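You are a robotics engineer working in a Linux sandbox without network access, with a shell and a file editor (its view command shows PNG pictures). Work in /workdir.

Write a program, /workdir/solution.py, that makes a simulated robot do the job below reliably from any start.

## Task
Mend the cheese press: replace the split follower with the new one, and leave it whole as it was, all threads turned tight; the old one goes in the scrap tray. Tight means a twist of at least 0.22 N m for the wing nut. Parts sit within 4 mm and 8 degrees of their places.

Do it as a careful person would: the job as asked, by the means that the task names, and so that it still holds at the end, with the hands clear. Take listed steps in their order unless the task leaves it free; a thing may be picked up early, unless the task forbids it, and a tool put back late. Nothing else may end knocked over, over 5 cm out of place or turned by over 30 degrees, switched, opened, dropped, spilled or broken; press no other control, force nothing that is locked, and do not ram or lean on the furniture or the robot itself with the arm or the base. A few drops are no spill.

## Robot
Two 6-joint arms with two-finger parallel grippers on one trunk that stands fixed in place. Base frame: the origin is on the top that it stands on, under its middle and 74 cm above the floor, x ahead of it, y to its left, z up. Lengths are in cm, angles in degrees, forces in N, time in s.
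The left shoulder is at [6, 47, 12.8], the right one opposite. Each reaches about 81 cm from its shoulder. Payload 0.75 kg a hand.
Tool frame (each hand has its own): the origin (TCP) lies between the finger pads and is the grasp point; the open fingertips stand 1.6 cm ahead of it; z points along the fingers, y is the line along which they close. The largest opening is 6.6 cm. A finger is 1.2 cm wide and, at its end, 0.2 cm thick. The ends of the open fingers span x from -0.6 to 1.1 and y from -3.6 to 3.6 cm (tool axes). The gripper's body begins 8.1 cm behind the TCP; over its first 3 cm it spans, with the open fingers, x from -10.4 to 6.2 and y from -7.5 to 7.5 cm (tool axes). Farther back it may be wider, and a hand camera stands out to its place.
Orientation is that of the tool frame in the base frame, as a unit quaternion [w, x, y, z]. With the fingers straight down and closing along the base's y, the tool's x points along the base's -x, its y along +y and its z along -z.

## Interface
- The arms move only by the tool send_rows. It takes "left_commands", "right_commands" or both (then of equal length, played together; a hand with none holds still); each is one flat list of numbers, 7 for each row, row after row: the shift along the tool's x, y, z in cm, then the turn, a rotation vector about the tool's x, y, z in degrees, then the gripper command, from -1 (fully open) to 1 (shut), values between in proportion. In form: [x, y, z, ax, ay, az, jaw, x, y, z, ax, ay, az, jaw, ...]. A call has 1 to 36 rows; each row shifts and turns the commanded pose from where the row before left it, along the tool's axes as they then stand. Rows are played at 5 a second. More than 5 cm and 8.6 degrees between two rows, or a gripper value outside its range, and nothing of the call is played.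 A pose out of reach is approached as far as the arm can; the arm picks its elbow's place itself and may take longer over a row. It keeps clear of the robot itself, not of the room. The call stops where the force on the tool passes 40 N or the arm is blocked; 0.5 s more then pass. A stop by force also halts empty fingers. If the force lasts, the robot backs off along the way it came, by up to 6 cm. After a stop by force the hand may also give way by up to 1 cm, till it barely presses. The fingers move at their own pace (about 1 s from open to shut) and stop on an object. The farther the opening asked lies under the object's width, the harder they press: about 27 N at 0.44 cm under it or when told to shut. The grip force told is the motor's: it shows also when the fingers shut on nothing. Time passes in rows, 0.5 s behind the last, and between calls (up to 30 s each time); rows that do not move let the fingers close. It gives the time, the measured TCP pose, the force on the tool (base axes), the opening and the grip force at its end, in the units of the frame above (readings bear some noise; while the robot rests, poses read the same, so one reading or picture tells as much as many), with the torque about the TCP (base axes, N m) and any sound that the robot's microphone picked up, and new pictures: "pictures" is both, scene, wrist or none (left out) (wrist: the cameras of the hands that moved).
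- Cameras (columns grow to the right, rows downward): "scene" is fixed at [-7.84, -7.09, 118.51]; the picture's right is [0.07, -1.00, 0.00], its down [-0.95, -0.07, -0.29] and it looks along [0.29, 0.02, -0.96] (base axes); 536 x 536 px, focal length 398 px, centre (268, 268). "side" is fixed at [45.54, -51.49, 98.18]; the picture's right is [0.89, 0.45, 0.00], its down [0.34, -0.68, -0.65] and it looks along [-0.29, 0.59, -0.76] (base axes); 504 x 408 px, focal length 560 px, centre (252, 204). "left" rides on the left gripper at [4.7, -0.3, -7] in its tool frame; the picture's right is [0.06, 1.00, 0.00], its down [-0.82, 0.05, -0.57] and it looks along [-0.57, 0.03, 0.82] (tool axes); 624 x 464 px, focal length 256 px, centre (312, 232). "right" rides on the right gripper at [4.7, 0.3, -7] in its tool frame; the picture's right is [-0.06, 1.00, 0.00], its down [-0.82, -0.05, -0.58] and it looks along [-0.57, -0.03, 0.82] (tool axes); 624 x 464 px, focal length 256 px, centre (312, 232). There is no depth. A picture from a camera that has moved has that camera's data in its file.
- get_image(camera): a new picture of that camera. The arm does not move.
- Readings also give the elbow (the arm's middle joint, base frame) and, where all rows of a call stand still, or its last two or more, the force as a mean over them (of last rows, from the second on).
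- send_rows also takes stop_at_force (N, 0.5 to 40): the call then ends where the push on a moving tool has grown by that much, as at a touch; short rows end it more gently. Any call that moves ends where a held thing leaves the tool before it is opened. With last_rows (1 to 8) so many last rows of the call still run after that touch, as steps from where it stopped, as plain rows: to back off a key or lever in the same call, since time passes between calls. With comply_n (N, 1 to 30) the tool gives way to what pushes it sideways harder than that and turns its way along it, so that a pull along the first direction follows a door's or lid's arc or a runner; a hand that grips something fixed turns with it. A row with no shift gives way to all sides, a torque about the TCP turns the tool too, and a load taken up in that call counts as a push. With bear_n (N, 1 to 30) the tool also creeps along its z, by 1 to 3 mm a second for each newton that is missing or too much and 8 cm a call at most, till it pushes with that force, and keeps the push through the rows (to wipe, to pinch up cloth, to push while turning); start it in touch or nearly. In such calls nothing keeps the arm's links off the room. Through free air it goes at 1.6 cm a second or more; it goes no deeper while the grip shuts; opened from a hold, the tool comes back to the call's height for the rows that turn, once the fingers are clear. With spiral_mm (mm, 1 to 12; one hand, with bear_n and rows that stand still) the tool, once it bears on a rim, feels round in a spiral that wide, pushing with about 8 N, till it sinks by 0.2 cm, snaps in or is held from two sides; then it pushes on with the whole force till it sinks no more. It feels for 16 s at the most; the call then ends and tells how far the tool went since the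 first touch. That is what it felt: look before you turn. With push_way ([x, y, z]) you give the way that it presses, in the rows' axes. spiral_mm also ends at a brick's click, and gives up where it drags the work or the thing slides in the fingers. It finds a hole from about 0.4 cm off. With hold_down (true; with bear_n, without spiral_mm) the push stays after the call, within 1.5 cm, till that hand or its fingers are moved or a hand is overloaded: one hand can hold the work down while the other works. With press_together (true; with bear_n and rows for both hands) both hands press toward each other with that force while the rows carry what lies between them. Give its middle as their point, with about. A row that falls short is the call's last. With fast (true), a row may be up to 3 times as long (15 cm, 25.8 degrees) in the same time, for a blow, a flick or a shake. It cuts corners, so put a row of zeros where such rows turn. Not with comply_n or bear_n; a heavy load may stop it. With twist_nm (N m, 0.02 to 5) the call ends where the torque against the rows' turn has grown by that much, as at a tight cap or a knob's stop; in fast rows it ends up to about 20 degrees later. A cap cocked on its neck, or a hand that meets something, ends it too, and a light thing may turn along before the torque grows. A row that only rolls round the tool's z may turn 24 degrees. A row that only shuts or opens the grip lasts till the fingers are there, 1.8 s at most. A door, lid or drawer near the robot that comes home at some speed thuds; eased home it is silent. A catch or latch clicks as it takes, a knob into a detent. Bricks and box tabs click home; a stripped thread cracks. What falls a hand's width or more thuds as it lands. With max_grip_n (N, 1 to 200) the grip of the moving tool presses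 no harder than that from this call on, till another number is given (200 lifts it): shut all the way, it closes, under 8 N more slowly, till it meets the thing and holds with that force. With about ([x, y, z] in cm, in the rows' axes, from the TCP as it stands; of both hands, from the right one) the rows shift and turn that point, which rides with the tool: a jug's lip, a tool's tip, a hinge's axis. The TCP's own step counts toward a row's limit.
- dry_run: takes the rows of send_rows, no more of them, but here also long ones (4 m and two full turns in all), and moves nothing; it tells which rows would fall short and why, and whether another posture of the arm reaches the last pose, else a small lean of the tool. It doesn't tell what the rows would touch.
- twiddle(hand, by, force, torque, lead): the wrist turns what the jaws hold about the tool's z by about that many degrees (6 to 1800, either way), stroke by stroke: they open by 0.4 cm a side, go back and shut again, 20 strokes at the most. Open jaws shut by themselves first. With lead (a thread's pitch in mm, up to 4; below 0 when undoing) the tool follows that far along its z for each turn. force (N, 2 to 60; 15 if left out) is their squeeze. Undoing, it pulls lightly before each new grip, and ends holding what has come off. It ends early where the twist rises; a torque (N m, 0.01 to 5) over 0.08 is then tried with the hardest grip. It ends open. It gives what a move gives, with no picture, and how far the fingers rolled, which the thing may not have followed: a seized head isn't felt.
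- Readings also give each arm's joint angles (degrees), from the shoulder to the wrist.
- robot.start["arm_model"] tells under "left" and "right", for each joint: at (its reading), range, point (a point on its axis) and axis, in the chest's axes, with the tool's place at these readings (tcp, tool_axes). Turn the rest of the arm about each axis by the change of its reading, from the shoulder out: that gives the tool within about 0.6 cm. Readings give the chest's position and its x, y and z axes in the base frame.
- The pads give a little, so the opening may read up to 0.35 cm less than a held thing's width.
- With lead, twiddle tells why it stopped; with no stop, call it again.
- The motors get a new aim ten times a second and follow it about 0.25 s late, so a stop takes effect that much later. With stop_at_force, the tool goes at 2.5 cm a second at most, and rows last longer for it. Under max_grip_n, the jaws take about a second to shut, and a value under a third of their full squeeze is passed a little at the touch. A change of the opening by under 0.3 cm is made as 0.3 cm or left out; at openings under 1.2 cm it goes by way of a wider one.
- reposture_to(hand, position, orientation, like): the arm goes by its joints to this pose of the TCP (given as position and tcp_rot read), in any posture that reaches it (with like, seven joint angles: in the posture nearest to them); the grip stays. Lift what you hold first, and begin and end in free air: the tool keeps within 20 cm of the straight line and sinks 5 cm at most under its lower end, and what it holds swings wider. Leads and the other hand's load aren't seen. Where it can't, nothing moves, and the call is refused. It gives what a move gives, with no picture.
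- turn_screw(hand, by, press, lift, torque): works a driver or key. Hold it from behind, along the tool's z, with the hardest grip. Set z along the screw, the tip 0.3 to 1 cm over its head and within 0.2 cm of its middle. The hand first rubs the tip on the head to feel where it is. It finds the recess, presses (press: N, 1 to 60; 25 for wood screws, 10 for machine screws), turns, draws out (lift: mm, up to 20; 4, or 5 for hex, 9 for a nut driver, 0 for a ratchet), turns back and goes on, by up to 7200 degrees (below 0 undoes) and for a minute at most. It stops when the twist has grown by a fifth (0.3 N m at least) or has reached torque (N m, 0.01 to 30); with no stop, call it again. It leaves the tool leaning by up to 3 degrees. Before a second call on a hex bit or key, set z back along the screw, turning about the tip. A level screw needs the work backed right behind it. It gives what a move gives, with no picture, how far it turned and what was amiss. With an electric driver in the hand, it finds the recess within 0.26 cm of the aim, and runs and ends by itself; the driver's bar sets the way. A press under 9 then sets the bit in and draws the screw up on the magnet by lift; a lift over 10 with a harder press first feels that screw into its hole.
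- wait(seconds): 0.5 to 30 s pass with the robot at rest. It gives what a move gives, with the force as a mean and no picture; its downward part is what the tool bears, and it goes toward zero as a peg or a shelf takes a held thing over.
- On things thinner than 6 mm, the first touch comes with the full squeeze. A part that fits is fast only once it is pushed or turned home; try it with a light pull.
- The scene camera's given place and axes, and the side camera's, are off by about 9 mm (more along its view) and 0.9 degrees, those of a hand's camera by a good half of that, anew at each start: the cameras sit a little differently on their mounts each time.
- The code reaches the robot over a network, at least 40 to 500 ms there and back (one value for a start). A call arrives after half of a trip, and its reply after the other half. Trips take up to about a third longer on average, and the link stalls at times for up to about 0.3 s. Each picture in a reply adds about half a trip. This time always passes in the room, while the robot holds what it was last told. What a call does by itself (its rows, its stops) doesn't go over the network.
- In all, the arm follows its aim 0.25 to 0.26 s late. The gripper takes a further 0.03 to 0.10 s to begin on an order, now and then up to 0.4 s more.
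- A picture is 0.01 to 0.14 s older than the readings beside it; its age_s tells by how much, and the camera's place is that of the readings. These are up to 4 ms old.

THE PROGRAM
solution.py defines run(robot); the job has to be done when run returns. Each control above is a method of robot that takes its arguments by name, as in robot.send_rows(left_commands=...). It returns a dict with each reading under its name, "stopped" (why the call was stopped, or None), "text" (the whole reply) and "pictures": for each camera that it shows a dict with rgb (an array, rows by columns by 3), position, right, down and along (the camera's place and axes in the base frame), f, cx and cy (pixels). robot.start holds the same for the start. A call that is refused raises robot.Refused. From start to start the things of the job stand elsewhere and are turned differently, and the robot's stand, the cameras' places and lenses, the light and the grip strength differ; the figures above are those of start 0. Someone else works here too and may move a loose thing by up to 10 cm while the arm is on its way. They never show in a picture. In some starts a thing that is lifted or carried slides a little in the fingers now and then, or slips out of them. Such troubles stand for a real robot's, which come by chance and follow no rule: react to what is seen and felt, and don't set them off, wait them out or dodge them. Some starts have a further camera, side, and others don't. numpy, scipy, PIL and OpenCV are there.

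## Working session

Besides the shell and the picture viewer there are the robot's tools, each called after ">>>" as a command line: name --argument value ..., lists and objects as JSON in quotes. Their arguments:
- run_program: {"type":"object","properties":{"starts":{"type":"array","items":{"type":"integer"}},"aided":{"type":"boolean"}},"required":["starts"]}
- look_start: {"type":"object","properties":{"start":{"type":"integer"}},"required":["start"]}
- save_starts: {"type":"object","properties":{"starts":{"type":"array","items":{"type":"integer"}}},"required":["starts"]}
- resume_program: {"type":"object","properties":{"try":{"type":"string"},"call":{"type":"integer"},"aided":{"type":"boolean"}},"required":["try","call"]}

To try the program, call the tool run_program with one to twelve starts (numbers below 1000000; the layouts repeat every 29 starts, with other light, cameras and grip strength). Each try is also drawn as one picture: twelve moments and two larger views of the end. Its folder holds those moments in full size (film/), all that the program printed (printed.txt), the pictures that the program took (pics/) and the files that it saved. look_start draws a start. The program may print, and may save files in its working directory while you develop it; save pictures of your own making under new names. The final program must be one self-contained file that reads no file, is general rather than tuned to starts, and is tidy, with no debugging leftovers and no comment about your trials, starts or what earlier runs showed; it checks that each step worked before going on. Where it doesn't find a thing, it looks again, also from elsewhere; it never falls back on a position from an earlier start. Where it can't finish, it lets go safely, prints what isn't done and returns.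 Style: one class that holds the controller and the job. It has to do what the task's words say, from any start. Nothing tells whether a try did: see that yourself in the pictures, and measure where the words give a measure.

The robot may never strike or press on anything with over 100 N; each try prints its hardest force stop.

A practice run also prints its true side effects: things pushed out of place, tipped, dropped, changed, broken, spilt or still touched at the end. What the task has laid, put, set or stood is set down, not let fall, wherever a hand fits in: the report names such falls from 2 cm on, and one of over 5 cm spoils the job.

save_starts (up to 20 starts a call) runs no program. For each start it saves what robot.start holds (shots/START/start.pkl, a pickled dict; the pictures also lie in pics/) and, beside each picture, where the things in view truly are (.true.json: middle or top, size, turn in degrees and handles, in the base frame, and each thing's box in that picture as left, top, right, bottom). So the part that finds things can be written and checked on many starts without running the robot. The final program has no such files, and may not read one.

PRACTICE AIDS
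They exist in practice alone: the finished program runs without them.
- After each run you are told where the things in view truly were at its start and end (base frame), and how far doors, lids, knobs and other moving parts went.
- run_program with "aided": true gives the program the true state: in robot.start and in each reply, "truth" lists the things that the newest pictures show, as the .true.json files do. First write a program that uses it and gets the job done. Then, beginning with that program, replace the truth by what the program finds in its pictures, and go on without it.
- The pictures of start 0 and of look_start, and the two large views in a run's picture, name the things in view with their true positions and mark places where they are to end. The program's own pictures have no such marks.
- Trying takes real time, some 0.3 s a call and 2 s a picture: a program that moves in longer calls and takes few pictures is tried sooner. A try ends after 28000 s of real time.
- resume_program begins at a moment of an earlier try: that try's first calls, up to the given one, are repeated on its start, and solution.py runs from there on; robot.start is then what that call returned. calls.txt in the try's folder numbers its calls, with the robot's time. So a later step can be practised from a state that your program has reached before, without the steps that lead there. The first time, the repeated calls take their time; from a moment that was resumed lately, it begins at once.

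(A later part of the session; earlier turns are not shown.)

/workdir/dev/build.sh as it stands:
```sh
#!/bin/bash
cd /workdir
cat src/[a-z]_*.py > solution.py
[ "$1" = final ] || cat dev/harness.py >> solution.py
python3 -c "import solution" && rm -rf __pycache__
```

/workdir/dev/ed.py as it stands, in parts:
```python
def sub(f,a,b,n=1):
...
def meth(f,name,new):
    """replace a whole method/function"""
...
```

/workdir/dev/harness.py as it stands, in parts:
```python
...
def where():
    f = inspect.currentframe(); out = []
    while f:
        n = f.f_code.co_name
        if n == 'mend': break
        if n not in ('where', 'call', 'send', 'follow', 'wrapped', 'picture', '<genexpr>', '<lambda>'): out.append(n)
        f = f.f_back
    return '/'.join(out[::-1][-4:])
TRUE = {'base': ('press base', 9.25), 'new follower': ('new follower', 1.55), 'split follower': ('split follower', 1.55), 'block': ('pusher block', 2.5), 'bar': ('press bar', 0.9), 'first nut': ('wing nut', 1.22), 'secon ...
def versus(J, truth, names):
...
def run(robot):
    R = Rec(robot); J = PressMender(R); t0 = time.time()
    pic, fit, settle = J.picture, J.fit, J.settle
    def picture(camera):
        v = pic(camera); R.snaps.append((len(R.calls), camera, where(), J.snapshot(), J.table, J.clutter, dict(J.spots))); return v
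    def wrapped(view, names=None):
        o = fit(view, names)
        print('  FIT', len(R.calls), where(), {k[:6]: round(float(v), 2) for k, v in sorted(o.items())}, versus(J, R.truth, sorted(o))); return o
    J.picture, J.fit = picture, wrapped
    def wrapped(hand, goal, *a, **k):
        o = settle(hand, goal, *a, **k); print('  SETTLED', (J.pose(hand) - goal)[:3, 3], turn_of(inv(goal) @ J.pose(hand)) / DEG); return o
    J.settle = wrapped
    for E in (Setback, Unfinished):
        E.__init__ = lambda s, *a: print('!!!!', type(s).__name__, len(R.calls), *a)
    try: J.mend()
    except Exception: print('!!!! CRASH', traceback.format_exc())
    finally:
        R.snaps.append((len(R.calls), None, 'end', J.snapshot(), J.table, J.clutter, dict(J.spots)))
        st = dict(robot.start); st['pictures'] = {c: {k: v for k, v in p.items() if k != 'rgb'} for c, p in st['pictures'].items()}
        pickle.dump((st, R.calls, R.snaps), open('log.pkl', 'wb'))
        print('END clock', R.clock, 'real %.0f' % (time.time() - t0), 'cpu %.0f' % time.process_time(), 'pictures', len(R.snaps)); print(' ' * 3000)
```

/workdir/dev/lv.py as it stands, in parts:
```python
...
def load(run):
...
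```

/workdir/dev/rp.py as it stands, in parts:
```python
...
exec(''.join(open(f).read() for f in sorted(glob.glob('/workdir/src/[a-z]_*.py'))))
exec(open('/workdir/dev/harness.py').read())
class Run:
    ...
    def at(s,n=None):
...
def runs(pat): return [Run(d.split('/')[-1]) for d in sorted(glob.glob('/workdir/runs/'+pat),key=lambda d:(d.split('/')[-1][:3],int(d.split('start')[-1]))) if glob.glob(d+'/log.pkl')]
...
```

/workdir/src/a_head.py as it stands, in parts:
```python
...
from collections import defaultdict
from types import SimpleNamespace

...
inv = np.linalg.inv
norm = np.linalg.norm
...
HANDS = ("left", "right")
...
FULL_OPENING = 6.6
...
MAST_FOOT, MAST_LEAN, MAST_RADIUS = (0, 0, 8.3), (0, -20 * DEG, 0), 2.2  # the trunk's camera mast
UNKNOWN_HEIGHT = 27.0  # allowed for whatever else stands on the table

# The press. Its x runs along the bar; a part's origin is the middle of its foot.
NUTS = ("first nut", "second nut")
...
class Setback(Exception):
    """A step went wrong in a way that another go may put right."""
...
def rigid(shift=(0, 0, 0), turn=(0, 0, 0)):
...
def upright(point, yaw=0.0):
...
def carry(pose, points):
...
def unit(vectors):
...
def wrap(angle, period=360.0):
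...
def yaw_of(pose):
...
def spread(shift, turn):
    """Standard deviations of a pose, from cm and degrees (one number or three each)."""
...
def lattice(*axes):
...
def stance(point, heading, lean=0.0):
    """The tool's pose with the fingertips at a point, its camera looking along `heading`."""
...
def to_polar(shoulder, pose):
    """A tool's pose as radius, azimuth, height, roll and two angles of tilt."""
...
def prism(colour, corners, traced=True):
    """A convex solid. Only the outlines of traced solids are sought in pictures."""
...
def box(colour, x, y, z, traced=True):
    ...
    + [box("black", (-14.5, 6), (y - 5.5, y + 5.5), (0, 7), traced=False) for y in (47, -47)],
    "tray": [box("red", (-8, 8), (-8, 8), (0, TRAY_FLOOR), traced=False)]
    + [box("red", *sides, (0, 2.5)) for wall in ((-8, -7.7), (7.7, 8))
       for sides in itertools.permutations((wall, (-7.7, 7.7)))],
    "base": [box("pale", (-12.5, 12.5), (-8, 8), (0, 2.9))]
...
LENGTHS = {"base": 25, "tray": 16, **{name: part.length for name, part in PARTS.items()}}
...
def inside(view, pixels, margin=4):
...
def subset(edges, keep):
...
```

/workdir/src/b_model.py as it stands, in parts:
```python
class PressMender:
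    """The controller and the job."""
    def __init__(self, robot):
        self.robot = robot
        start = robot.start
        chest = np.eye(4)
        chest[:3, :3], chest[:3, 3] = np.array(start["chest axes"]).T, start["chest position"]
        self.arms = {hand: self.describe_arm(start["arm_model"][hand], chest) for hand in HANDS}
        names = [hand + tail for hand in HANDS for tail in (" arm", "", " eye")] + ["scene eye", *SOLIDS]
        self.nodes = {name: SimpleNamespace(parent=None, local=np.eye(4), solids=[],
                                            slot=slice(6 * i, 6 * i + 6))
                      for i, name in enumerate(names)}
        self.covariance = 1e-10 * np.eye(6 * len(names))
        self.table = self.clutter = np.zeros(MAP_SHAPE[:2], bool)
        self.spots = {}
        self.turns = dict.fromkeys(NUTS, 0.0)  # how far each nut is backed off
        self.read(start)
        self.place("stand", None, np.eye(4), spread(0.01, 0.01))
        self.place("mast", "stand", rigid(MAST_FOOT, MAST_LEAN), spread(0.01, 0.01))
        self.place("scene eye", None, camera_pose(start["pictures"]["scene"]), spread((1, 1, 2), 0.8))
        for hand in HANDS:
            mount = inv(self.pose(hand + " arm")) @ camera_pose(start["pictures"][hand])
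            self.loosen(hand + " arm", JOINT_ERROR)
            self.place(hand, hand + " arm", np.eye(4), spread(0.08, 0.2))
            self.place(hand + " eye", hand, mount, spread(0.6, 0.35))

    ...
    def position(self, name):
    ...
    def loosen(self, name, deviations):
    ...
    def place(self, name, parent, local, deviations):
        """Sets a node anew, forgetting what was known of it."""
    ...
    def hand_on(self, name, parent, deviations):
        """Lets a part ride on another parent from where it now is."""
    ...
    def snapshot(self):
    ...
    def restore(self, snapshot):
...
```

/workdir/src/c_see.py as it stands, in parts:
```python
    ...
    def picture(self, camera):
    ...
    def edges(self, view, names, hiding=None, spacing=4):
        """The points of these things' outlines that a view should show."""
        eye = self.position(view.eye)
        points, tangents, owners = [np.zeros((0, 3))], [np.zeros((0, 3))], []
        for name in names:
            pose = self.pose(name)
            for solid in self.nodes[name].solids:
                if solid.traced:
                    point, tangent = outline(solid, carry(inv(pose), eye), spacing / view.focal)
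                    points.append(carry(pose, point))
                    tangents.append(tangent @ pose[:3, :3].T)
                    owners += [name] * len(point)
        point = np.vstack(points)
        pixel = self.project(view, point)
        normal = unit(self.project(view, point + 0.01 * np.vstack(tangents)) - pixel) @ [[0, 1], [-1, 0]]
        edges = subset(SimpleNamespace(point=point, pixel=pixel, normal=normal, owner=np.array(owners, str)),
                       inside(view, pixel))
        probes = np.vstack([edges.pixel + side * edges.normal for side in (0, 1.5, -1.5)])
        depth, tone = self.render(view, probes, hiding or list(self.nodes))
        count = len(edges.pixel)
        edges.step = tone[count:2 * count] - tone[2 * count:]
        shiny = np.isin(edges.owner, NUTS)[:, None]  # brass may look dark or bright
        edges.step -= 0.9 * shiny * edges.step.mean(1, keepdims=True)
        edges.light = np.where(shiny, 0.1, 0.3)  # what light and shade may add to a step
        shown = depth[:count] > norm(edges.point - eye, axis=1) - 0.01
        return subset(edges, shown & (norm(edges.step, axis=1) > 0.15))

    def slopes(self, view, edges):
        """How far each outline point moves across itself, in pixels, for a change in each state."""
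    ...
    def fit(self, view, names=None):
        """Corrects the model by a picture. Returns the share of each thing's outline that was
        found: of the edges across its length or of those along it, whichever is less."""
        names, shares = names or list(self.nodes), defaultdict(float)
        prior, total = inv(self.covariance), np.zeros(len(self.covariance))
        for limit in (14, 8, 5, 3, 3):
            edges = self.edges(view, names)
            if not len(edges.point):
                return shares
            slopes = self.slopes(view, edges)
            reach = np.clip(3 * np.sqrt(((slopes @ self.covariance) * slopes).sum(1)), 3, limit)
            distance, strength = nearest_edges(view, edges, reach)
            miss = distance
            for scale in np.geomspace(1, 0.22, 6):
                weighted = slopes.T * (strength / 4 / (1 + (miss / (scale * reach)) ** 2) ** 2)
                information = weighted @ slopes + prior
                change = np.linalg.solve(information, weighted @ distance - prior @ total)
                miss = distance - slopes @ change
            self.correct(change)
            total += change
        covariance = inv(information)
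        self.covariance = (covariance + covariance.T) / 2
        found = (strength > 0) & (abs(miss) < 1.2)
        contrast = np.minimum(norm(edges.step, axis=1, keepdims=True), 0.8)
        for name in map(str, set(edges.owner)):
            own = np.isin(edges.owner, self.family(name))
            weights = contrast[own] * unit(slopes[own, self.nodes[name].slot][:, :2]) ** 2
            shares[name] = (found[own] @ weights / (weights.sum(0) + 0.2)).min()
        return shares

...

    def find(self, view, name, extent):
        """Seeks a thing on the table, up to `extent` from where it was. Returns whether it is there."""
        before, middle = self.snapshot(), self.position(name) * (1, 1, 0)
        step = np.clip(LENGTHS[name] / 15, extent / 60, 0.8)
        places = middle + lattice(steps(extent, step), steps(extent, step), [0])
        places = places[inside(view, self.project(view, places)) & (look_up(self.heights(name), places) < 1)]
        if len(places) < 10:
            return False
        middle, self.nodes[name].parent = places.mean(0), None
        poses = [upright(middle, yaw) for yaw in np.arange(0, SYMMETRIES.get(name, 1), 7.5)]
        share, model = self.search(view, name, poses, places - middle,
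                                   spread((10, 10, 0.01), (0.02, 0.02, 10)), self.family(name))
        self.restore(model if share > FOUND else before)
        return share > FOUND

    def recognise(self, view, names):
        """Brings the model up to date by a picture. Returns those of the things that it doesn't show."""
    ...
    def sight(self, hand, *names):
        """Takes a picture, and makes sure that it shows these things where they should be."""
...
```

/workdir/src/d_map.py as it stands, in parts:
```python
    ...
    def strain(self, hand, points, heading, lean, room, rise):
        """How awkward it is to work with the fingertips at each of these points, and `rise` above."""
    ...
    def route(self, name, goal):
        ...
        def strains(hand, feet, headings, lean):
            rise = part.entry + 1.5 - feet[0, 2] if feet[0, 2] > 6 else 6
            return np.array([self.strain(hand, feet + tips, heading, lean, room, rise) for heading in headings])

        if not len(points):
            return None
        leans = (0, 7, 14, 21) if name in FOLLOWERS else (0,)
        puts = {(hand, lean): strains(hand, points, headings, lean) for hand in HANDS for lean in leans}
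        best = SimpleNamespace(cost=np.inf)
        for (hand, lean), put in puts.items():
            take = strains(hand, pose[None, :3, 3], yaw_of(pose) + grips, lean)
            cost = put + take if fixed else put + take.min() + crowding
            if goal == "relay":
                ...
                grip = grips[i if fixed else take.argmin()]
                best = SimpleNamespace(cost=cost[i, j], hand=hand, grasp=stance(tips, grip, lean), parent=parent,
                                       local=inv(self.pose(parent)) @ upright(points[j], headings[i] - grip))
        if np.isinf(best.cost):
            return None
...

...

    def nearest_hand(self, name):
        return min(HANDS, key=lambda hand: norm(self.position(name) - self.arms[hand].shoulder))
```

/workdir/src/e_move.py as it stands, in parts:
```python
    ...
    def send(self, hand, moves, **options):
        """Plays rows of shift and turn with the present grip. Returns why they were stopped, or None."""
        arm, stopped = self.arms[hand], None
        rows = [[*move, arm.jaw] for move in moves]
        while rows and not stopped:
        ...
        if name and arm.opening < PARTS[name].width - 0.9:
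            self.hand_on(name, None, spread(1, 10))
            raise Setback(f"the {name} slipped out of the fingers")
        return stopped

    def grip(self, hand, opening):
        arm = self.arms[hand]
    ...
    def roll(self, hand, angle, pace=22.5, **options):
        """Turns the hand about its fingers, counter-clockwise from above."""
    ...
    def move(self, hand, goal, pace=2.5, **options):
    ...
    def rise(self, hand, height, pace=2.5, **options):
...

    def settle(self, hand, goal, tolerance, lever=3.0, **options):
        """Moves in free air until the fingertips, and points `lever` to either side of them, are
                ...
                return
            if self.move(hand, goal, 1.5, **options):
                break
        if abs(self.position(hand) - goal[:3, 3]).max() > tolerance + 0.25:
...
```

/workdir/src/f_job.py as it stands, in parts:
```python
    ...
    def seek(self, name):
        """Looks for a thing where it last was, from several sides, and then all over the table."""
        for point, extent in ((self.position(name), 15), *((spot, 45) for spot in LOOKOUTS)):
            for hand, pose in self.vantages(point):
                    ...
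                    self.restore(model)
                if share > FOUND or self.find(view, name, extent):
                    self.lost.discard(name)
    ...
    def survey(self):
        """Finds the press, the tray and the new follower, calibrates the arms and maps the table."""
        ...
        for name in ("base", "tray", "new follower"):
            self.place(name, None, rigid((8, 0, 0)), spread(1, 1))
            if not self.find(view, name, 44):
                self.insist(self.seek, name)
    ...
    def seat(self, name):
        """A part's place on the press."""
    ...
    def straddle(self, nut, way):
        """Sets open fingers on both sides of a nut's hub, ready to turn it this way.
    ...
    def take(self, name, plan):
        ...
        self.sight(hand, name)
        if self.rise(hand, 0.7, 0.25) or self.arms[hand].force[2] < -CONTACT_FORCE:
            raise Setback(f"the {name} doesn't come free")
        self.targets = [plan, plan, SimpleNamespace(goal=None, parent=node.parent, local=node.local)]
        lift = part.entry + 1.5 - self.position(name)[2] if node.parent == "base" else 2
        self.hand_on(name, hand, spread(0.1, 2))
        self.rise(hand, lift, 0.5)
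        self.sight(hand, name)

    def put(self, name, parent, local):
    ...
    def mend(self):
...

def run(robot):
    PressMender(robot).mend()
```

```bash
cd /workdir/src; PYTHONPATH=../dev python3 - <<'E'
from ed import *
sub('b_model.py','''        self.spots = {}
''','''        self.spots = {}  # places on the table kept free for parts
        self.lost = set()  # things that have to be found again
        self.hand = HANDS[0]  # the one that moved last
        self.targets = []  # where to put the held part, in the order to be tried
''')
sub('d_map.py','''                best = SimpleNamespace(cost=cost[i, j], hand=hand, grasp=stance(tips, grip, lean), parent=parent,
                                       local=inv(self.pose(parent)) @ upright(points[j], headings[i] - grip))''',
'''                best = SimpleNamespace(
                    cost=cost[i, j], hand=hand, grasp=stance(tips, grip, lean), goal=goal, parent=parent,
                    local=inv(self.pose(parent)) @ upright(points[j], headings[i] - grip))''')
meth('d_map.py','nearest_hand','''
    def vantages(self, point, hands=HANDS):
        """Up to four hands and poses from which to look down on a point from different sides."""
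        room, options, chosen = self.room(None), [], []
        for hand, heading, distance in itertools.product(hands, range(0, 360, 15), (5, 12, 19, 26)):
            tips = carry(upright((*point[:2], VANTAGE_HEIGHT), heading), [(-distance, 0, 0)])
            cost = self.strain(hand, tips, heading, 0, room, 0)[0] + distance / 4
            options.append((cost, hand, heading, tips[0]))
        for cost, hand, heading, tips in sorted(options, key=lambda option: option[0]):
            if np.isfinite(cost) and all(abs(wrap(heading - other)) > 40 for _, other, _ in chosen):
                chosen.append((hand, heading, tips))
        return [(hand, stance(tips, heading)) for hand, heading, tips in chosen[:4]]
''')
sub('a_head.py','''UNKNOWN_HEIGHT = 27.0  # allowed for whatever else stands on the table
''','''CONTACT_FORCE = 14.0  # N; more than the joints' friction feigns

# The way of working.
ATTEMPTS = 6  # at each step of the job
UNKNOWN_HEIGHT = 27.0  # allowed for whatever else stands on the table
VANTAGE_HEIGHT = 28.0  # of the fingertips, when looking over the table
QUARTERS = [(22, 22), (22, -22), (-12, 22), (-12, -22)]  # of the table, searched one by one
''')
sub('a_head.py','from types','from contextlib import suppress\nfrom types')
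sub('e_move.py','''        arm, stopped = self.arms[hand], None
''','''        self.hand, arm, stopped = hand, self.arms[hand], None
''')
sub('e_move.py','''            self.hand_on(name, None, spread(1, 10))
''','''            self.drop(name)
''')
sub('e_move.py','''    def grip(self''','''    def drop(self, name):
        """Has a part that left the fingers fall in the model: into its seat, or else on the table."""
        pose, local = self.pose(name), inv(self.pose("base")) @ self.pose(name)
        if norm((local[:3, 3] - self.seat(name))[:2]) < 3:
            self.place(name, "base", upright(self.seat(name), yaw_of(local)), spread(1, 10))
        else:
            self.place(name, None, upright(pose[:3, 3] * (1, 1, 0), yaw_of(pose)), spread(1, 10))
        self.lost.add(name)

    def grip(self''')
sub('e_move.py','''            if self.move(hand, goal, 1.5, **options):
''','''            if self.move(hand, goal, 1.5) or self.arms[hand].force[2] > CONTACT_FORCE:
''')
sub('e_move.py','lever=3.0, **options','lever=3.0')
sub('c_see.py','''    def find(self, view, name, extent):
        """Seeks a thing on the table, up to `extent` from where it was. Returns whether it is there."""
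        before, middle = self.snapshot(), self.position(name) * (1, 1, 0)
        step = np.clip(LENGTHS[name] / 15, extent / 60, 0.8)
        places = middle + lattice(''','''    def find(self, view, name, point, extent):
        """Seeks a thing on the table, up to `extent` from a point. Returns whether it is there."""
        before, step = self.snapshot(), min(LENGTHS[name] / 12.5, 0.8)
        places = (*point[:2], 0) + lattice(''')
sub('f_job.py','(spot, 45) for spot in LOOKOUTS','(middle, 24) for middle in QUARTERS')
sub('f_job.py','self.find(view, name, extent)','self.find(view, name, point, extent)')
sub('f_job.py','''            self.place(name, None, rigid((8, 0, 0)), spread(1, 1))
            if not self.find(view, name, 44):''','''            self.place(name, None, rigid((*QUARTERS[0], 0)), spread(1, 1))
            if not self.find(view, name, np.mean(QUARTERS, 0), 44):''')
sub('f_job.py','''        if self.rise(hand, 0.7, 0.25) or self.arms[hand].force[2] < -CONTACT_FORCE:
            raise Setback(f"the {name} doesn't come free")
        self.targets = [plan, plan, SimpleNamespace(goal=None, parent=node.parent, local=node.local)]
        lift = part.entry + 1.5 - self.position(name)[2] if node.parent == "base" else 2
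        self.hand_on(name, hand, spread(0.1, 2))
        self.rise(hand, lift, 0.5)
        self.sight(hand, name)
''','''        origin = SimpleNamespace(goal=None, parent=node.parent, local=node.local)
        self.targets = [plan, plan, origin]
        lift = part.entry + 1.5 - self.position(name)[2] if origin.parent == "base" else 2
        self.hand_on(name, hand, spread(0.1, 2))
        self.rise(hand, lift, 0.5)
        if name in NUTS and origin.parent and self.recognise(self.picture(hand), ["base"]):
            self.rise(hand, -lift, 0.4, stop_at_force=12)
            self.hand_on(name, "base", spread(0.3, 5))
            raise Setback(f"the {name} still hangs on its thread")
        self.sight(hand, name)
''')
h='/workdir/dev/harness.py'
sub(h,"'<genexpr>', '<lambda>')","'<genexpr>', '<lambda>', 'insist', 'sight', 'recognise', 'remove_nut', 'run_down')")
sub(h,'''        print('  FIT',''','''        if 'search' not in where(): print('  FIT',''')
sub(h,'''versus(J, R.truth, sorted(o))); return o
''','''versus(J, R.truth, sorted(o)))
        return o
''')
sub(h,'''    J.settle = wrapped
''','''    J.settle = wrapped
    search = J.search
    def wrapped(view, name, *a):
        o = search(view, name, *a); b = J.snapshot(); J.restore(o[1]); print('  SEARCH', len(R.calls), where(), name, '%.2f' % o[0], versus(J, R.truth, [name, 'base'])); J.restore(b); return o
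    J.search = wrapped
''')
sub(h,'''    try: J.mend()
''','''    try:
        J.mend()
        print('MENDED at call', len(R.calls), J.turns)
        if PROBE and max(J.turns.values()) < 1 and J.nodes['new follower'].parent == 'base': probe(J, R)
''')
sub(h,'''def run(robot):''','''PROBE = True
def probe(J, R):
    for nut, way in ((NUTS[1], -1), (NUTS[0], 1)):
        hand, end = J.straddle(nut, way); J.grip(hand, 0); out = []
        def yaw():
            T = R.truth; return min([t for t in T if t['name'] == 'wing nut'], key=lambda t: norm(t['centre'] - J.position(nut)))['yaw'] - [t for t in T if t['name'] == 'press base'][0]['yaw']
        y0 = yaw(); b0 = [t for t in R.truth if t['name'] == 'press base'][0]['yaw']
        for _ in range(22):
            J.roll(hand, way * 2.5); d = wrap(yaw() - y0); db = wrap([t for t in R.truth if t['name'] == 'press base'][0]['yaw'] - b0); out.append('%.2f/%.0f/%.0f' % (J.arms[hand].twist, d, db))
            if abs(d) > 6 or abs(J.arms[hand].twist) > 0.6 or abs(db) > 3: break
        print('PROBE', way, *out); J.grip(hand, FULL_OPENING); J.rise(hand, 4)
def run(robot):''')
E
cd ../dev; cat t7.py; ./build.sh
```

```text
from rp import *
ims=[]
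for R in runs(sys.argv[1]):
    n=[s[0] for s in R.snaps if 'chart' in s[2]][-1]
    J,_=R.at(n);t=time.time()
    vs=[s[0] for s in R.snaps if 'chart' in s[2]][-3:]
    def gen():
        for k in vs:
            v=R.view(k)
            for h in HANDS: J.nodes[h].solids=finger_solids(6.6) if v.eye.startswith(h) else []
            yield v
    J.chart(gen())
    line=R.name;plans=[]
    def plan(n,*goals):
        global line
        for g in goals:
            r=J.route(n,g)
            if r: break
        if not r: line+=f' | {n[:5]} NONE';return
        line+=f' | {n[:5]} {g[:3]} {r.hand[0]} {r.cost:.0f} L{180-tilt_of(r.grasp):.0f}';plans.append((n,r));return r
    b=J.snapshot()
    for n in NUTS+('bar','block'): J.nodes[n].solids=[]
    plan('split follower','tray','relay');J.restore(b)
    for n,g in (('bar',('table',)),('block',('table',)),('first nut',('table',)),('second nut',('table',))): plan(n,*g)
    J.spots.pop('split follower',0)
    h=J.heights(None)
    for n in NUTS+('bar','block'): J.nodes[n].solids=[]
    plan('new follower','press','relay')
    im=np.dstack([J.table*120+h.clip(0,27)*5,J.table*100+h.clip(0,27)*2+(h>.3)*50,h.clip(0,27)*9]).clip(0,255).astype(np.uint8)[::-1,::-1]
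    im=cv2.resize(im,None,fx=3,fy=3,interpolation=cv2.INTER_NEAREST);cv2.putText(im,R.name,(3,12),0,.45,(0,255,0))
    px=lambda P:(((MAP_CORNER+MAP_SHAPE-.5-P)[:,1::-1])*3).astype(np.int32)
    for n,r in plans:
        T=J.pose(r.parent)@r.local
        cv2.polylines(im,[cv2.convexHull(px(carry(T,J.footprint(n))))],True,(255,255,255))
        cv2.polylines(im,[cv2.convexHull(px(carry(T@r.grasp,HAND_OUTLINE)))],True,(0,200,0))
    ims.append(im);print(line,'%.1fs'%(time.time()-t))
grid(ims,4)
```

```bash
cd /workdir/dev; export OMP_NUM_THREADS=1 OPENBLAS_NUM_THREADS=1; cat > t17.py <<'E'
from rp import *
import multiprocessing as mp
cv2.setNumThreads(1)
def one(k):
    st=pickle.load(open(f'/workdir/shots/{k}/start.pkl','rb'));T=json.load(open(glob.glob(f'/workdir/shots/{k}/pics/*scene.true.json')[0]))
    T=T if isinstance(T,list) else [v for v in T.values() if isinstance(v,list)][0]
    J=PressMender(SimpleNamespace(start=st,get_image=lambda camera:st));J.grip=J.rest=J.roll=lambda *a:None;out=[str(k)];t=time.time()
    fit,search=J.fit,J.search
    def f(v,n=None):
        o=fit(v,n)
        if n and n[0] in HANDS: out.append('%.2f'%o[n[0]])
        return o
    def s(*a):
        o=search(*a);out.append('%.2f'%o[0]);return o
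    J.fit,J.search=f,s
    def ca(h,n):
        out.append('| %s'%h[0]+''.join(' %.0f/%.0f'%(norm((p[:3,3]-J.position(n))[:2]),to_polar(J.arms[h].shoulder,p)[3]) for _,p in J.vantages(J.position(n),[h])))
    J.calibrate_arm=ca;J.chart=J.reserve=lambda *a:None;J.seek=lambda n:out.append('SEEK '+n)
    try: J.survey()
    except Unfinished as e: out.append(str(e))
    for n in ('base','tray','new follower'):
        t_=[x for x in T if x['name']==TRUE[n][0]]
        out.append('%.1f'%norm((J.position(n)-t_[0].get('centre',t_[0].get('top')))[:2]) if t_ else '-')
    return ' '.join(out)+' %.0fs'%(time.time()-t)
with mp.Pool(2) as p: print(*p.map(one,range(29)),sep='\n')
E
python3 t17.py
```

```text
0 0.00 0.00 0.00 the left hand's camera doesn't show its fingers 23.6 18.4 25.6 1s
1 0.00 0.00 0.00 the left hand's camera doesn't show its fingers 22.8 23.3 29.9 1s
2 0.00 0.00 0.00 the left hand's camera doesn't show its fingers 19.8 24.7 37.3 1s
3 0.00 0.00 0.00 the left hand's camera doesn't show its fingers 24.2 18.4 29.7 1s
4 0.00 0.00 0.00 the left hand's camera doesn't show its fingers 18.8 31.1 28.7 1s
5 0.00 0.00 0.00 the left hand's camera doesn't show its fingers 22.3 31.1 29.5 1s
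6 0.00 0.00 0.00 the left hand's camera doesn't show its fingers 24.5 24.7 40.2 1s
7 0.00 0.00 0.00 the left hand's camera doesn't show its fingers 24.0 18.4 24.4 1s
8 0.00 0.00 0.00 the left hand's camera doesn't show its fingers 22.7 18.4 20.5 1s
9 0.00 0.00 0.00 the left hand's camera doesn't show its fingers 19.6 18.4 28.7 1s
10 0.00 0.00 0.00 the left hand's camera doesn't show its fingers 20.8 23.0 19.9 1s
11 0.00 0.00 0.00 the left hand's camera doesn't show its fingers 24.8 18.4 14.6 1s
12 0.00 0.00 0.00 the left hand's camera doesn't show its fingers 20.0 31.1 20.4 1s
13 0.00 0.00 0.00 the left hand's camera doesn't show its fingers 24.5 24.7 17.2 1s
14 0.00 0.00 0.00 the left hand's camera doesn't show its fingers 19.2 31.1 25.5 1s
15 0.00 0.00 0.00 the left hand's camera doesn't show its fingers 24.8 18.4 34.1 1s
16 0.00 0.00 0.00 the left hand's camera doesn't show its fingers 26.9 24.7 38.7 1s
17 0.00 0.00 0.00 the left hand's camera doesn't show its fingers 21.3 18.4 30.0 1s
18 0.00 0.00 0.00 the left hand's camera doesn't show its fingers 29.9 20.1 28.0 1s
19 0.00 0.00 0.00 the left hand's camera doesn't show its fingers 23.4 18.4 24.1 1s
20 0.00 0.00 0.00 the left hand's camera doesn't show its fingers 25.6 18.4 24.7 1s
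21 0.00 0.00 0.00 the left hand's camera doesn't show its fingers 22.6 18.4 23.4 1s
22 0.00 0.00 0.00 the left hand's camera doesn't show its fingers 28.4 18.4 20.6 1s
23 0.00 0.00 0.00 the left hand's camera doesn't show its fingers 22.5 18.4 17.2 1s
24 0.00 0.00 0.00 the left hand's camera doesn't show its fingers 28.2 18.4 25.5 1s
25 0.00 0.00 0.00 the left hand's camera doesn't show its fingers 26.0 18.4 28.5 1s
26 0.00 0.00 0.00 the left hand's camera doesn't show its fingers 20.0 31.1 19.5 1s
27 0.00 0.00 0.00 the left hand's camera doesn't show its fingers 18.3 18.4 29.8 1s
28 0.00 0.00 0.00 the left hand's camera doesn't show its fingers 24.4 24.7 33.2 1s
```

```bash
cd /workdir/src; PYTHONPATH=../dev python3 - <<'E'
from ed import *
sub('c_see.py','''        point = np.vstack(points)
''','''        point, tangent = np.vstack(points), np.vstack(tangents)
''')
sub('c_see.py','point + 0.01 * np.vstack(tangents)','point + 0.01 * tangent')
sub('c_see.py','''        edges = subset(SimpleNamespace(point=point, pixel=pixel, normal=normal, owner=np.array(owners, str)),
                       inside(view, pixel))''','''        edges = SimpleNamespace(point=point, across=np.cross(tangent, point - eye), pixel=pixel, normal=normal,
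                                owner=np.array(owners, str))
        edges = subset(edges, inside(view, pixel))''')
sub('c_see.py','unit(slopes[own, self.nodes[name].slot][:, :2])','unit(edges.across[own] @ self.pose(name)[:3, :2])')
E
cd ../dev; export OMP_NUM_THREADS=1 OPENBLAS_NUM_THREADS=1; python3 t17.py
```

```text
0 0.97 0.97 0.80 0.77 0.99 | l 5/-32 5/21 5/72 5/-82 | r 5/34 5/-19 5/-70 5/83 1.4 1.8 1.8 8s
1 0.94 0.99 0.79 0.64 0.99 | l 5/-24 5/27 5/-73 5/76 | r 5/30 5/-25 5/81 5/-76 0.8 0.4 0.8 8s
2 0.89 0.94 0.87 0.51 0.62 | l 5/-2 5/47 5/-52 5/94 | r 5/65 5/-61 5/-107 5/110 2.0 2.2 2.1 7s
3 0.94 0.97 0.81 0.55 0.99 | l 5/-32 5/22 5/73 5/-82 | r 5/30 5/-22 5/80 5/-72 1.0 0.9 0.9 8s
4 0.97 0.93 0.81 0.49 0.87 | r 5/2 5/-48 5/51 5/-95 | l 5/-22 5/31 5/-73 5/80 0.3 1.0 0.3 7s
5 0.82 0.95 0.84 0.51 0.83 | r 5/7 5/-44 5/57 5/-91 | l 5/-23 5/30 5/-73 5/80 1.7 1.2 1.5 7s
6 0.98 0.97 0.82 0.62 0.89 | l 5/-23 5/29 5/-72 5/78 | r 5/63 5/-63 5/108 5/-109 1.4 1.7 1.5 8s
7 0.93 0.95 0.81 0.61 0.97 | l 5/-32 5/21 5/72 5/-81 | r 5/30 5/-24 5/79 5/-74 0.7 1.1 0.6 8s
8 0.97 0.98 0.80 0.65 0.99 | l 5/-27 5/27 5/-77 5/77 | r 5/31 5/-23 5/80 5/-73 0.5 0.7 0.6 7s
9 0.99 0.98 0.80 0.62 0.99 | l 5/-19 5/32 5/-68 5/81 | r 5/31 5/-22 5/80 5/-72 1.3 1.0 1.3 8s
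10 0.79 0.86 0.81 0.73 0.91 | r 5/23 5/-31 5/74 5/-80 | l 5/-42 5/13 5/66 5/-90 0.2 0.7 0.3 7s
11 0.92 0.90 0.84 0.71 0.99 | l 5/-16 5/38 5/-67 5/87 | r 5/29 5/-24 5/79 5/-74 0.7 1.1 0.9 8s
12 0.95 0.94 0.83 0.48 0.87 | r 5/5 5/-45 5/54 5/-92 | l 5/-21 5/32 5/-71 5/81 1.6 1.3 1.5 6s
13 0.92 0.87 0.85 0.60 0.99 | l 5/-31 5/23 5/74 5/-81 | r 5/50 5/-59 5/97 5/-105 1.2 2.1 1.5 9s
14 0.97 0.90 0.81 0.74 0.87 | r 5/2 5/-48 5/51 5/-95 | l 5/-22 5/32 5/-72 5/81 0.1 0.6 0.4 6s
15 0.94 0.97 0.84 0.55 0.94 | l 5/-32 5/23 5/74 5/-81 | r 5/30 5/-23 5/79 5/-73 0.4 0.4 0.6 8s
16 0.97 0.97 0.76 0.44 0.93 | l 5/-27 5/27 5/-77 5/77 | r 5/29 5/-26 5/79 5/-77 0.5 0.6 0.6 9s
17 0.96 0.91 0.80 0.78 0.99 | l 5/-5 5/45 5/-55 5/92 | r 5/31 5/-22 5/80 5/-72 0.6 0.3 0.8 7s
18 0.97 0.98 0.78 0.58 0.99 | l 5/-19 5/33 5/-69 5/81 | r 5/25 5/-28 5/75 5/-78 0.3 0.1 0.1 8s
19 0.95 0.93 0.80 0.46 0.99 | l 5/-27 5/27 5/-77 5/77 | r 5/29 5/-24 5/79 5/-74 0.5 0.6 0.8 9s
20 0.91 0.85 0.80 0.80 0.99 | l 5/-24 5/30 5/-74 5/79 | r 5/30 5/-23 5/80 5/-73 0.2 0.7 0.4 8s
21 0.94 0.93 0.79 0.72 0.97 | l 5/-37 5/18 5/70 5/-86 | r 5/31 5/-21 5/-72 5/81 0.9 0.5 0.9 8s
22 0.96 0.92 0.77 0.77 0.89 | l 5/-36 5/38 5/-85 5/87 | r 5/34 5/-20 5/-71 5/83 2.0 2.5 2.0 8s
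23 0.96 0.92 0.82 0.60 0.95 | l 5/-24 5/30 5/-75 5/80 | r 5/36 5/-17 5/-68 5/85 1.9 2.3 1.9 7s
24 0.96 0.94 0.80 0.53 0.99 | l 5/-25 5/30 5/-76 5/80 | r 5/30 5/-23 5/80 5/-73 0.2 0.5 0.4 8s
25 0.83 0.99 0.81 0.59 0.99 | l 5/-13 5/38 5/-63 5/86 | r 5/33 5/-20 5/-71 5/82 1.0 1.0 0.9 8s
26 0.93 0.97 0.84 0.69 0.97 | r 5/4 5/-46 5/53 5/-93 | l 5/-23 5/30 5/-74 5/79 0.7 1.4 1.2 6s
27 0.97 0.94 0.78 0.79 0.99 | l 5/-0 5/-50 5/50 5/-96 | r 5/30 5/-24 5/79 5/-74 0.3 0.7 0.5 8s
28 0.97 0.93 0.81 0.53 0.99 | l 5/-26 5/26 5/-75 5/75 | r 5/31 5/-42 5/81 5/-91 0.5 1.3 0.9 7s
```

```bash
cd /workdir/dev; export OMP_NUM_THREADS=1 OPENBLAS_NUM_THREADS=1; cat > t18.py <<'E'
from rp import *
import multiprocessing as mp
cv2.setNumThreads(1)
D=[]
for R in runs('012*'):
    k=0
    for sn in R.snaps[::-1]:
        if not sn[1]: continue
        J=PressMender(SimpleNamespace(start=R.start));J.restore(sn[3])
        if not J.nodes['tray'].solids or any(map(J.held,HANDS)): continue
        s=carry(inv(J.pose(sn[1]+' eye')),J.position('tray'))
        if (sn[1]=='scene' or (k<2 and s[2]>0 and abs(s[0]/s[2])<.7 and -.6<s[1]/s[2]<.1 and norm(s)<45)):
            k+=sn[1]!='scene';J,v=R.at(sn[0])
            if J.find(v,'tray',J.position('tray'),4): D.append((J,v,J.snapshot()))
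def one(p):
    w,h,b=p;o={}
    for J,v,s in D:
        J.restore(s);J.nodes['tray'].solids=[box('red',(-b,b),(-b,b),(0,.4),False)]+[prism('red',carry(upright((0,0,0),a),[(x-d,y,z) for x,z in((b,0),(w,h)) for d in(0,.3) for y in(-7.3,7.3)])) for a in(0,90,180,270)]
        J.loosen('tray',spread((.5,.5,.001),(.01,.01,3)));o.setdefault(v.eye=='scene eye',[]).append(J.fit(v,['tray'])['tray'])
    return p,*[np.percentile(o[k],[0,50]) for k in(True,False)]
print(len(D))
with mp.Pool(2) as p: print(*p.map(one,[(w,h,w-d) for w in(7.7,7.85,8,8.15) for h in(2.2,2.5) for d in(0,.8)]),sep='\n')
E
python3 t18.py
```

```text
33
((7.7, 2.2, 7.7), array([0.51, 0.75]), array([0.27, 0.47]))
((7.7, 2.2, 6.9), array([0.38, 0.82]), array([0.24, 0.46]))
((7.7, 2.5, 7.7), array([0.6 , 0.78]), array([0.4 , 0.52]))
((7.7, 2.5, 6.9), array([0.44, 0.72]), array([0.11, 0.52]))
((7.85, 2.2, 7.85), array([0.53, 0.68]), array([0.32, 0.55]))
((7.85, 2.2, 7.05), array([0.45, 0.5 ]), array([0.36, 0.53]))
((7.85, 2.5, 7.85), array([0.52, 0.64]), array([0.44, 0.72]))
((7.85, 2.5, 7.05), array([0.41, 0.49]), array([0.45, 0.66]))
((8, 2.2, 8), array([0.5 , 0.57]), array([0.39, 0.81]))
((8, 2.2, 7.2), array([0.34, 0.75]), array([0.37, 0.74]))
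((8, 2.5, 8), array([0.5 , 0.52]), array([0.41, 0.85]))
((8, 2.5, 7.2), array([0.5 , 0.75]), array([0.41, 0.8 ]))
((8.15, 2.2, 8.15), array([0.3 , 0.53]), array([0.46, 0.72]))
((8.15, 2.2, 7.3500000000000005), array([0.46, 0.53]), array([0.43, 0.63]))
((8.15, 2.5, 8.15), array([0.31, 0.55]), array([0.35, 0.49]))
((8.15, 2.5, 7.3500000000000005), array([0.44, 0.49]), array([0.41, 0.49]))
```

```bash
cd /workdir/src; PYTHONPATH=../dev python3 - <<'E'
from ed import *
sub('c_see.py','shiny = np.isin(edges.owner, NUTS)[:, None]  # brass may look dark or bright','shiny = np.isin(edges.owner, (*NUTS, "tray"))[:, None]  # these may look dark or bright')
E
cd ../dev; export OMP_NUM_THREADS=1 OPENBLAS_NUM_THREADS=1; sed -i 's/for h in(2.2,2.5) for d in(0,.8)/for h in(2.5,) for d in(0,.5)/' t18.py; python3 t18.py
```

```text
33
((7.7, 2.5, 7.7), array([0.43, 0.74]), array([0.31, 0.51]))
((7.7, 2.5, 7.2), array([0.4 , 0.62]), array([0.29, 0.51]))
((7.85, 2.5, 7.85), array([0.46, 0.79]), array([0.45, 0.66]))
((7.85, 2.5, 7.35), array([0.35, 0.59]), array([0.48, 0.59]))
((8, 2.5, 8), array([0.47, 0.61]), array([0.61, 0.86]))
((8, 2.5, 7.5), array([0.46, 0.74]), array([0.63, 0.83]))
((8.15, 2.5, 8.15), array([0.26, 0.49]), array([0.32, 0.51]))
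((8.15, 2.5, 7.65), array([0.48, 0.69]), array([0.32, 0.49]))
```

```bash
cd /workdir/src; PYTHONPATH=../dev python3 - <<'E'
from ed import *
sub('c_see.py','abs(miss) < 1.2','abs(miss) < 1.5')
sub('a_head.py','((-8, -7.7), (7.7, 8))','((-7.95, -7.7), (7.7, 7.95))')
sub('a_head.py','box("red", (-8, 8), (-8, 8)','box("red", (-7.7, 7.7), (-7.7, 7.7)')
sub('a_head.py','(wall, (-7.7, 7.7))','(wall, (-7.4, 7.4))')
E
cd ../dev; export OMP_NUM_THREADS=1 OPENBLAS_NUM_THREADS=1; python3 t17.py | awk '{printf "%s ", $5}'; echo; python3 bm.py nut block 2>&1 | grep present; ./build.sh
```

```text
0.96 0.96 0.68 0.94 0.86 0.88 0.93 0.67 0.90 0.81 0.91 0.95 0.65 0.87 0.87 0.69 0.80 0.92 0.85 0.76 0.91 0.81 0.73 0.83 0.81 0.94 0.75 0.88 0.93 
nut   table  21 present [0.66 0.75 0.79] nearby [0.7  0.75 0.8 ] off [0.01 0.02 0.03] absent [0.05 0.12] [0.12 0.31 0.33]
nut   base   23 present [0.67 0.73 0.82] nearby [0.67 0.74 0.82] off [0.01 0.02 0.03] base [0.73 0.78 0.83]
nut   held   45 present [0.63 0.76 0.87] nearby [0.51 0.71 0.88] off [0.11 0.9  2.53] base [0.57 0.64 0.73]
block table  16 present [0.54 0.61 0.72] nearby [0.64 0.67 0.74] off [0.02 0.06 0.09] absent [0.21 0.29] [0.23 0.3  0.39]
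block base   19 present [0.51 0.67 0.84] nearby [0.49 0.56 0.83] off [0.01 0.04 0.14] base [0.69 0.73 0.8 ]
block held   22 present [0.42 0.59 0.71] nearby [0.48 0.55 0.7 ] off [0.03 0.21 1.  ] base [0.63 0.65 0.8 ]
```

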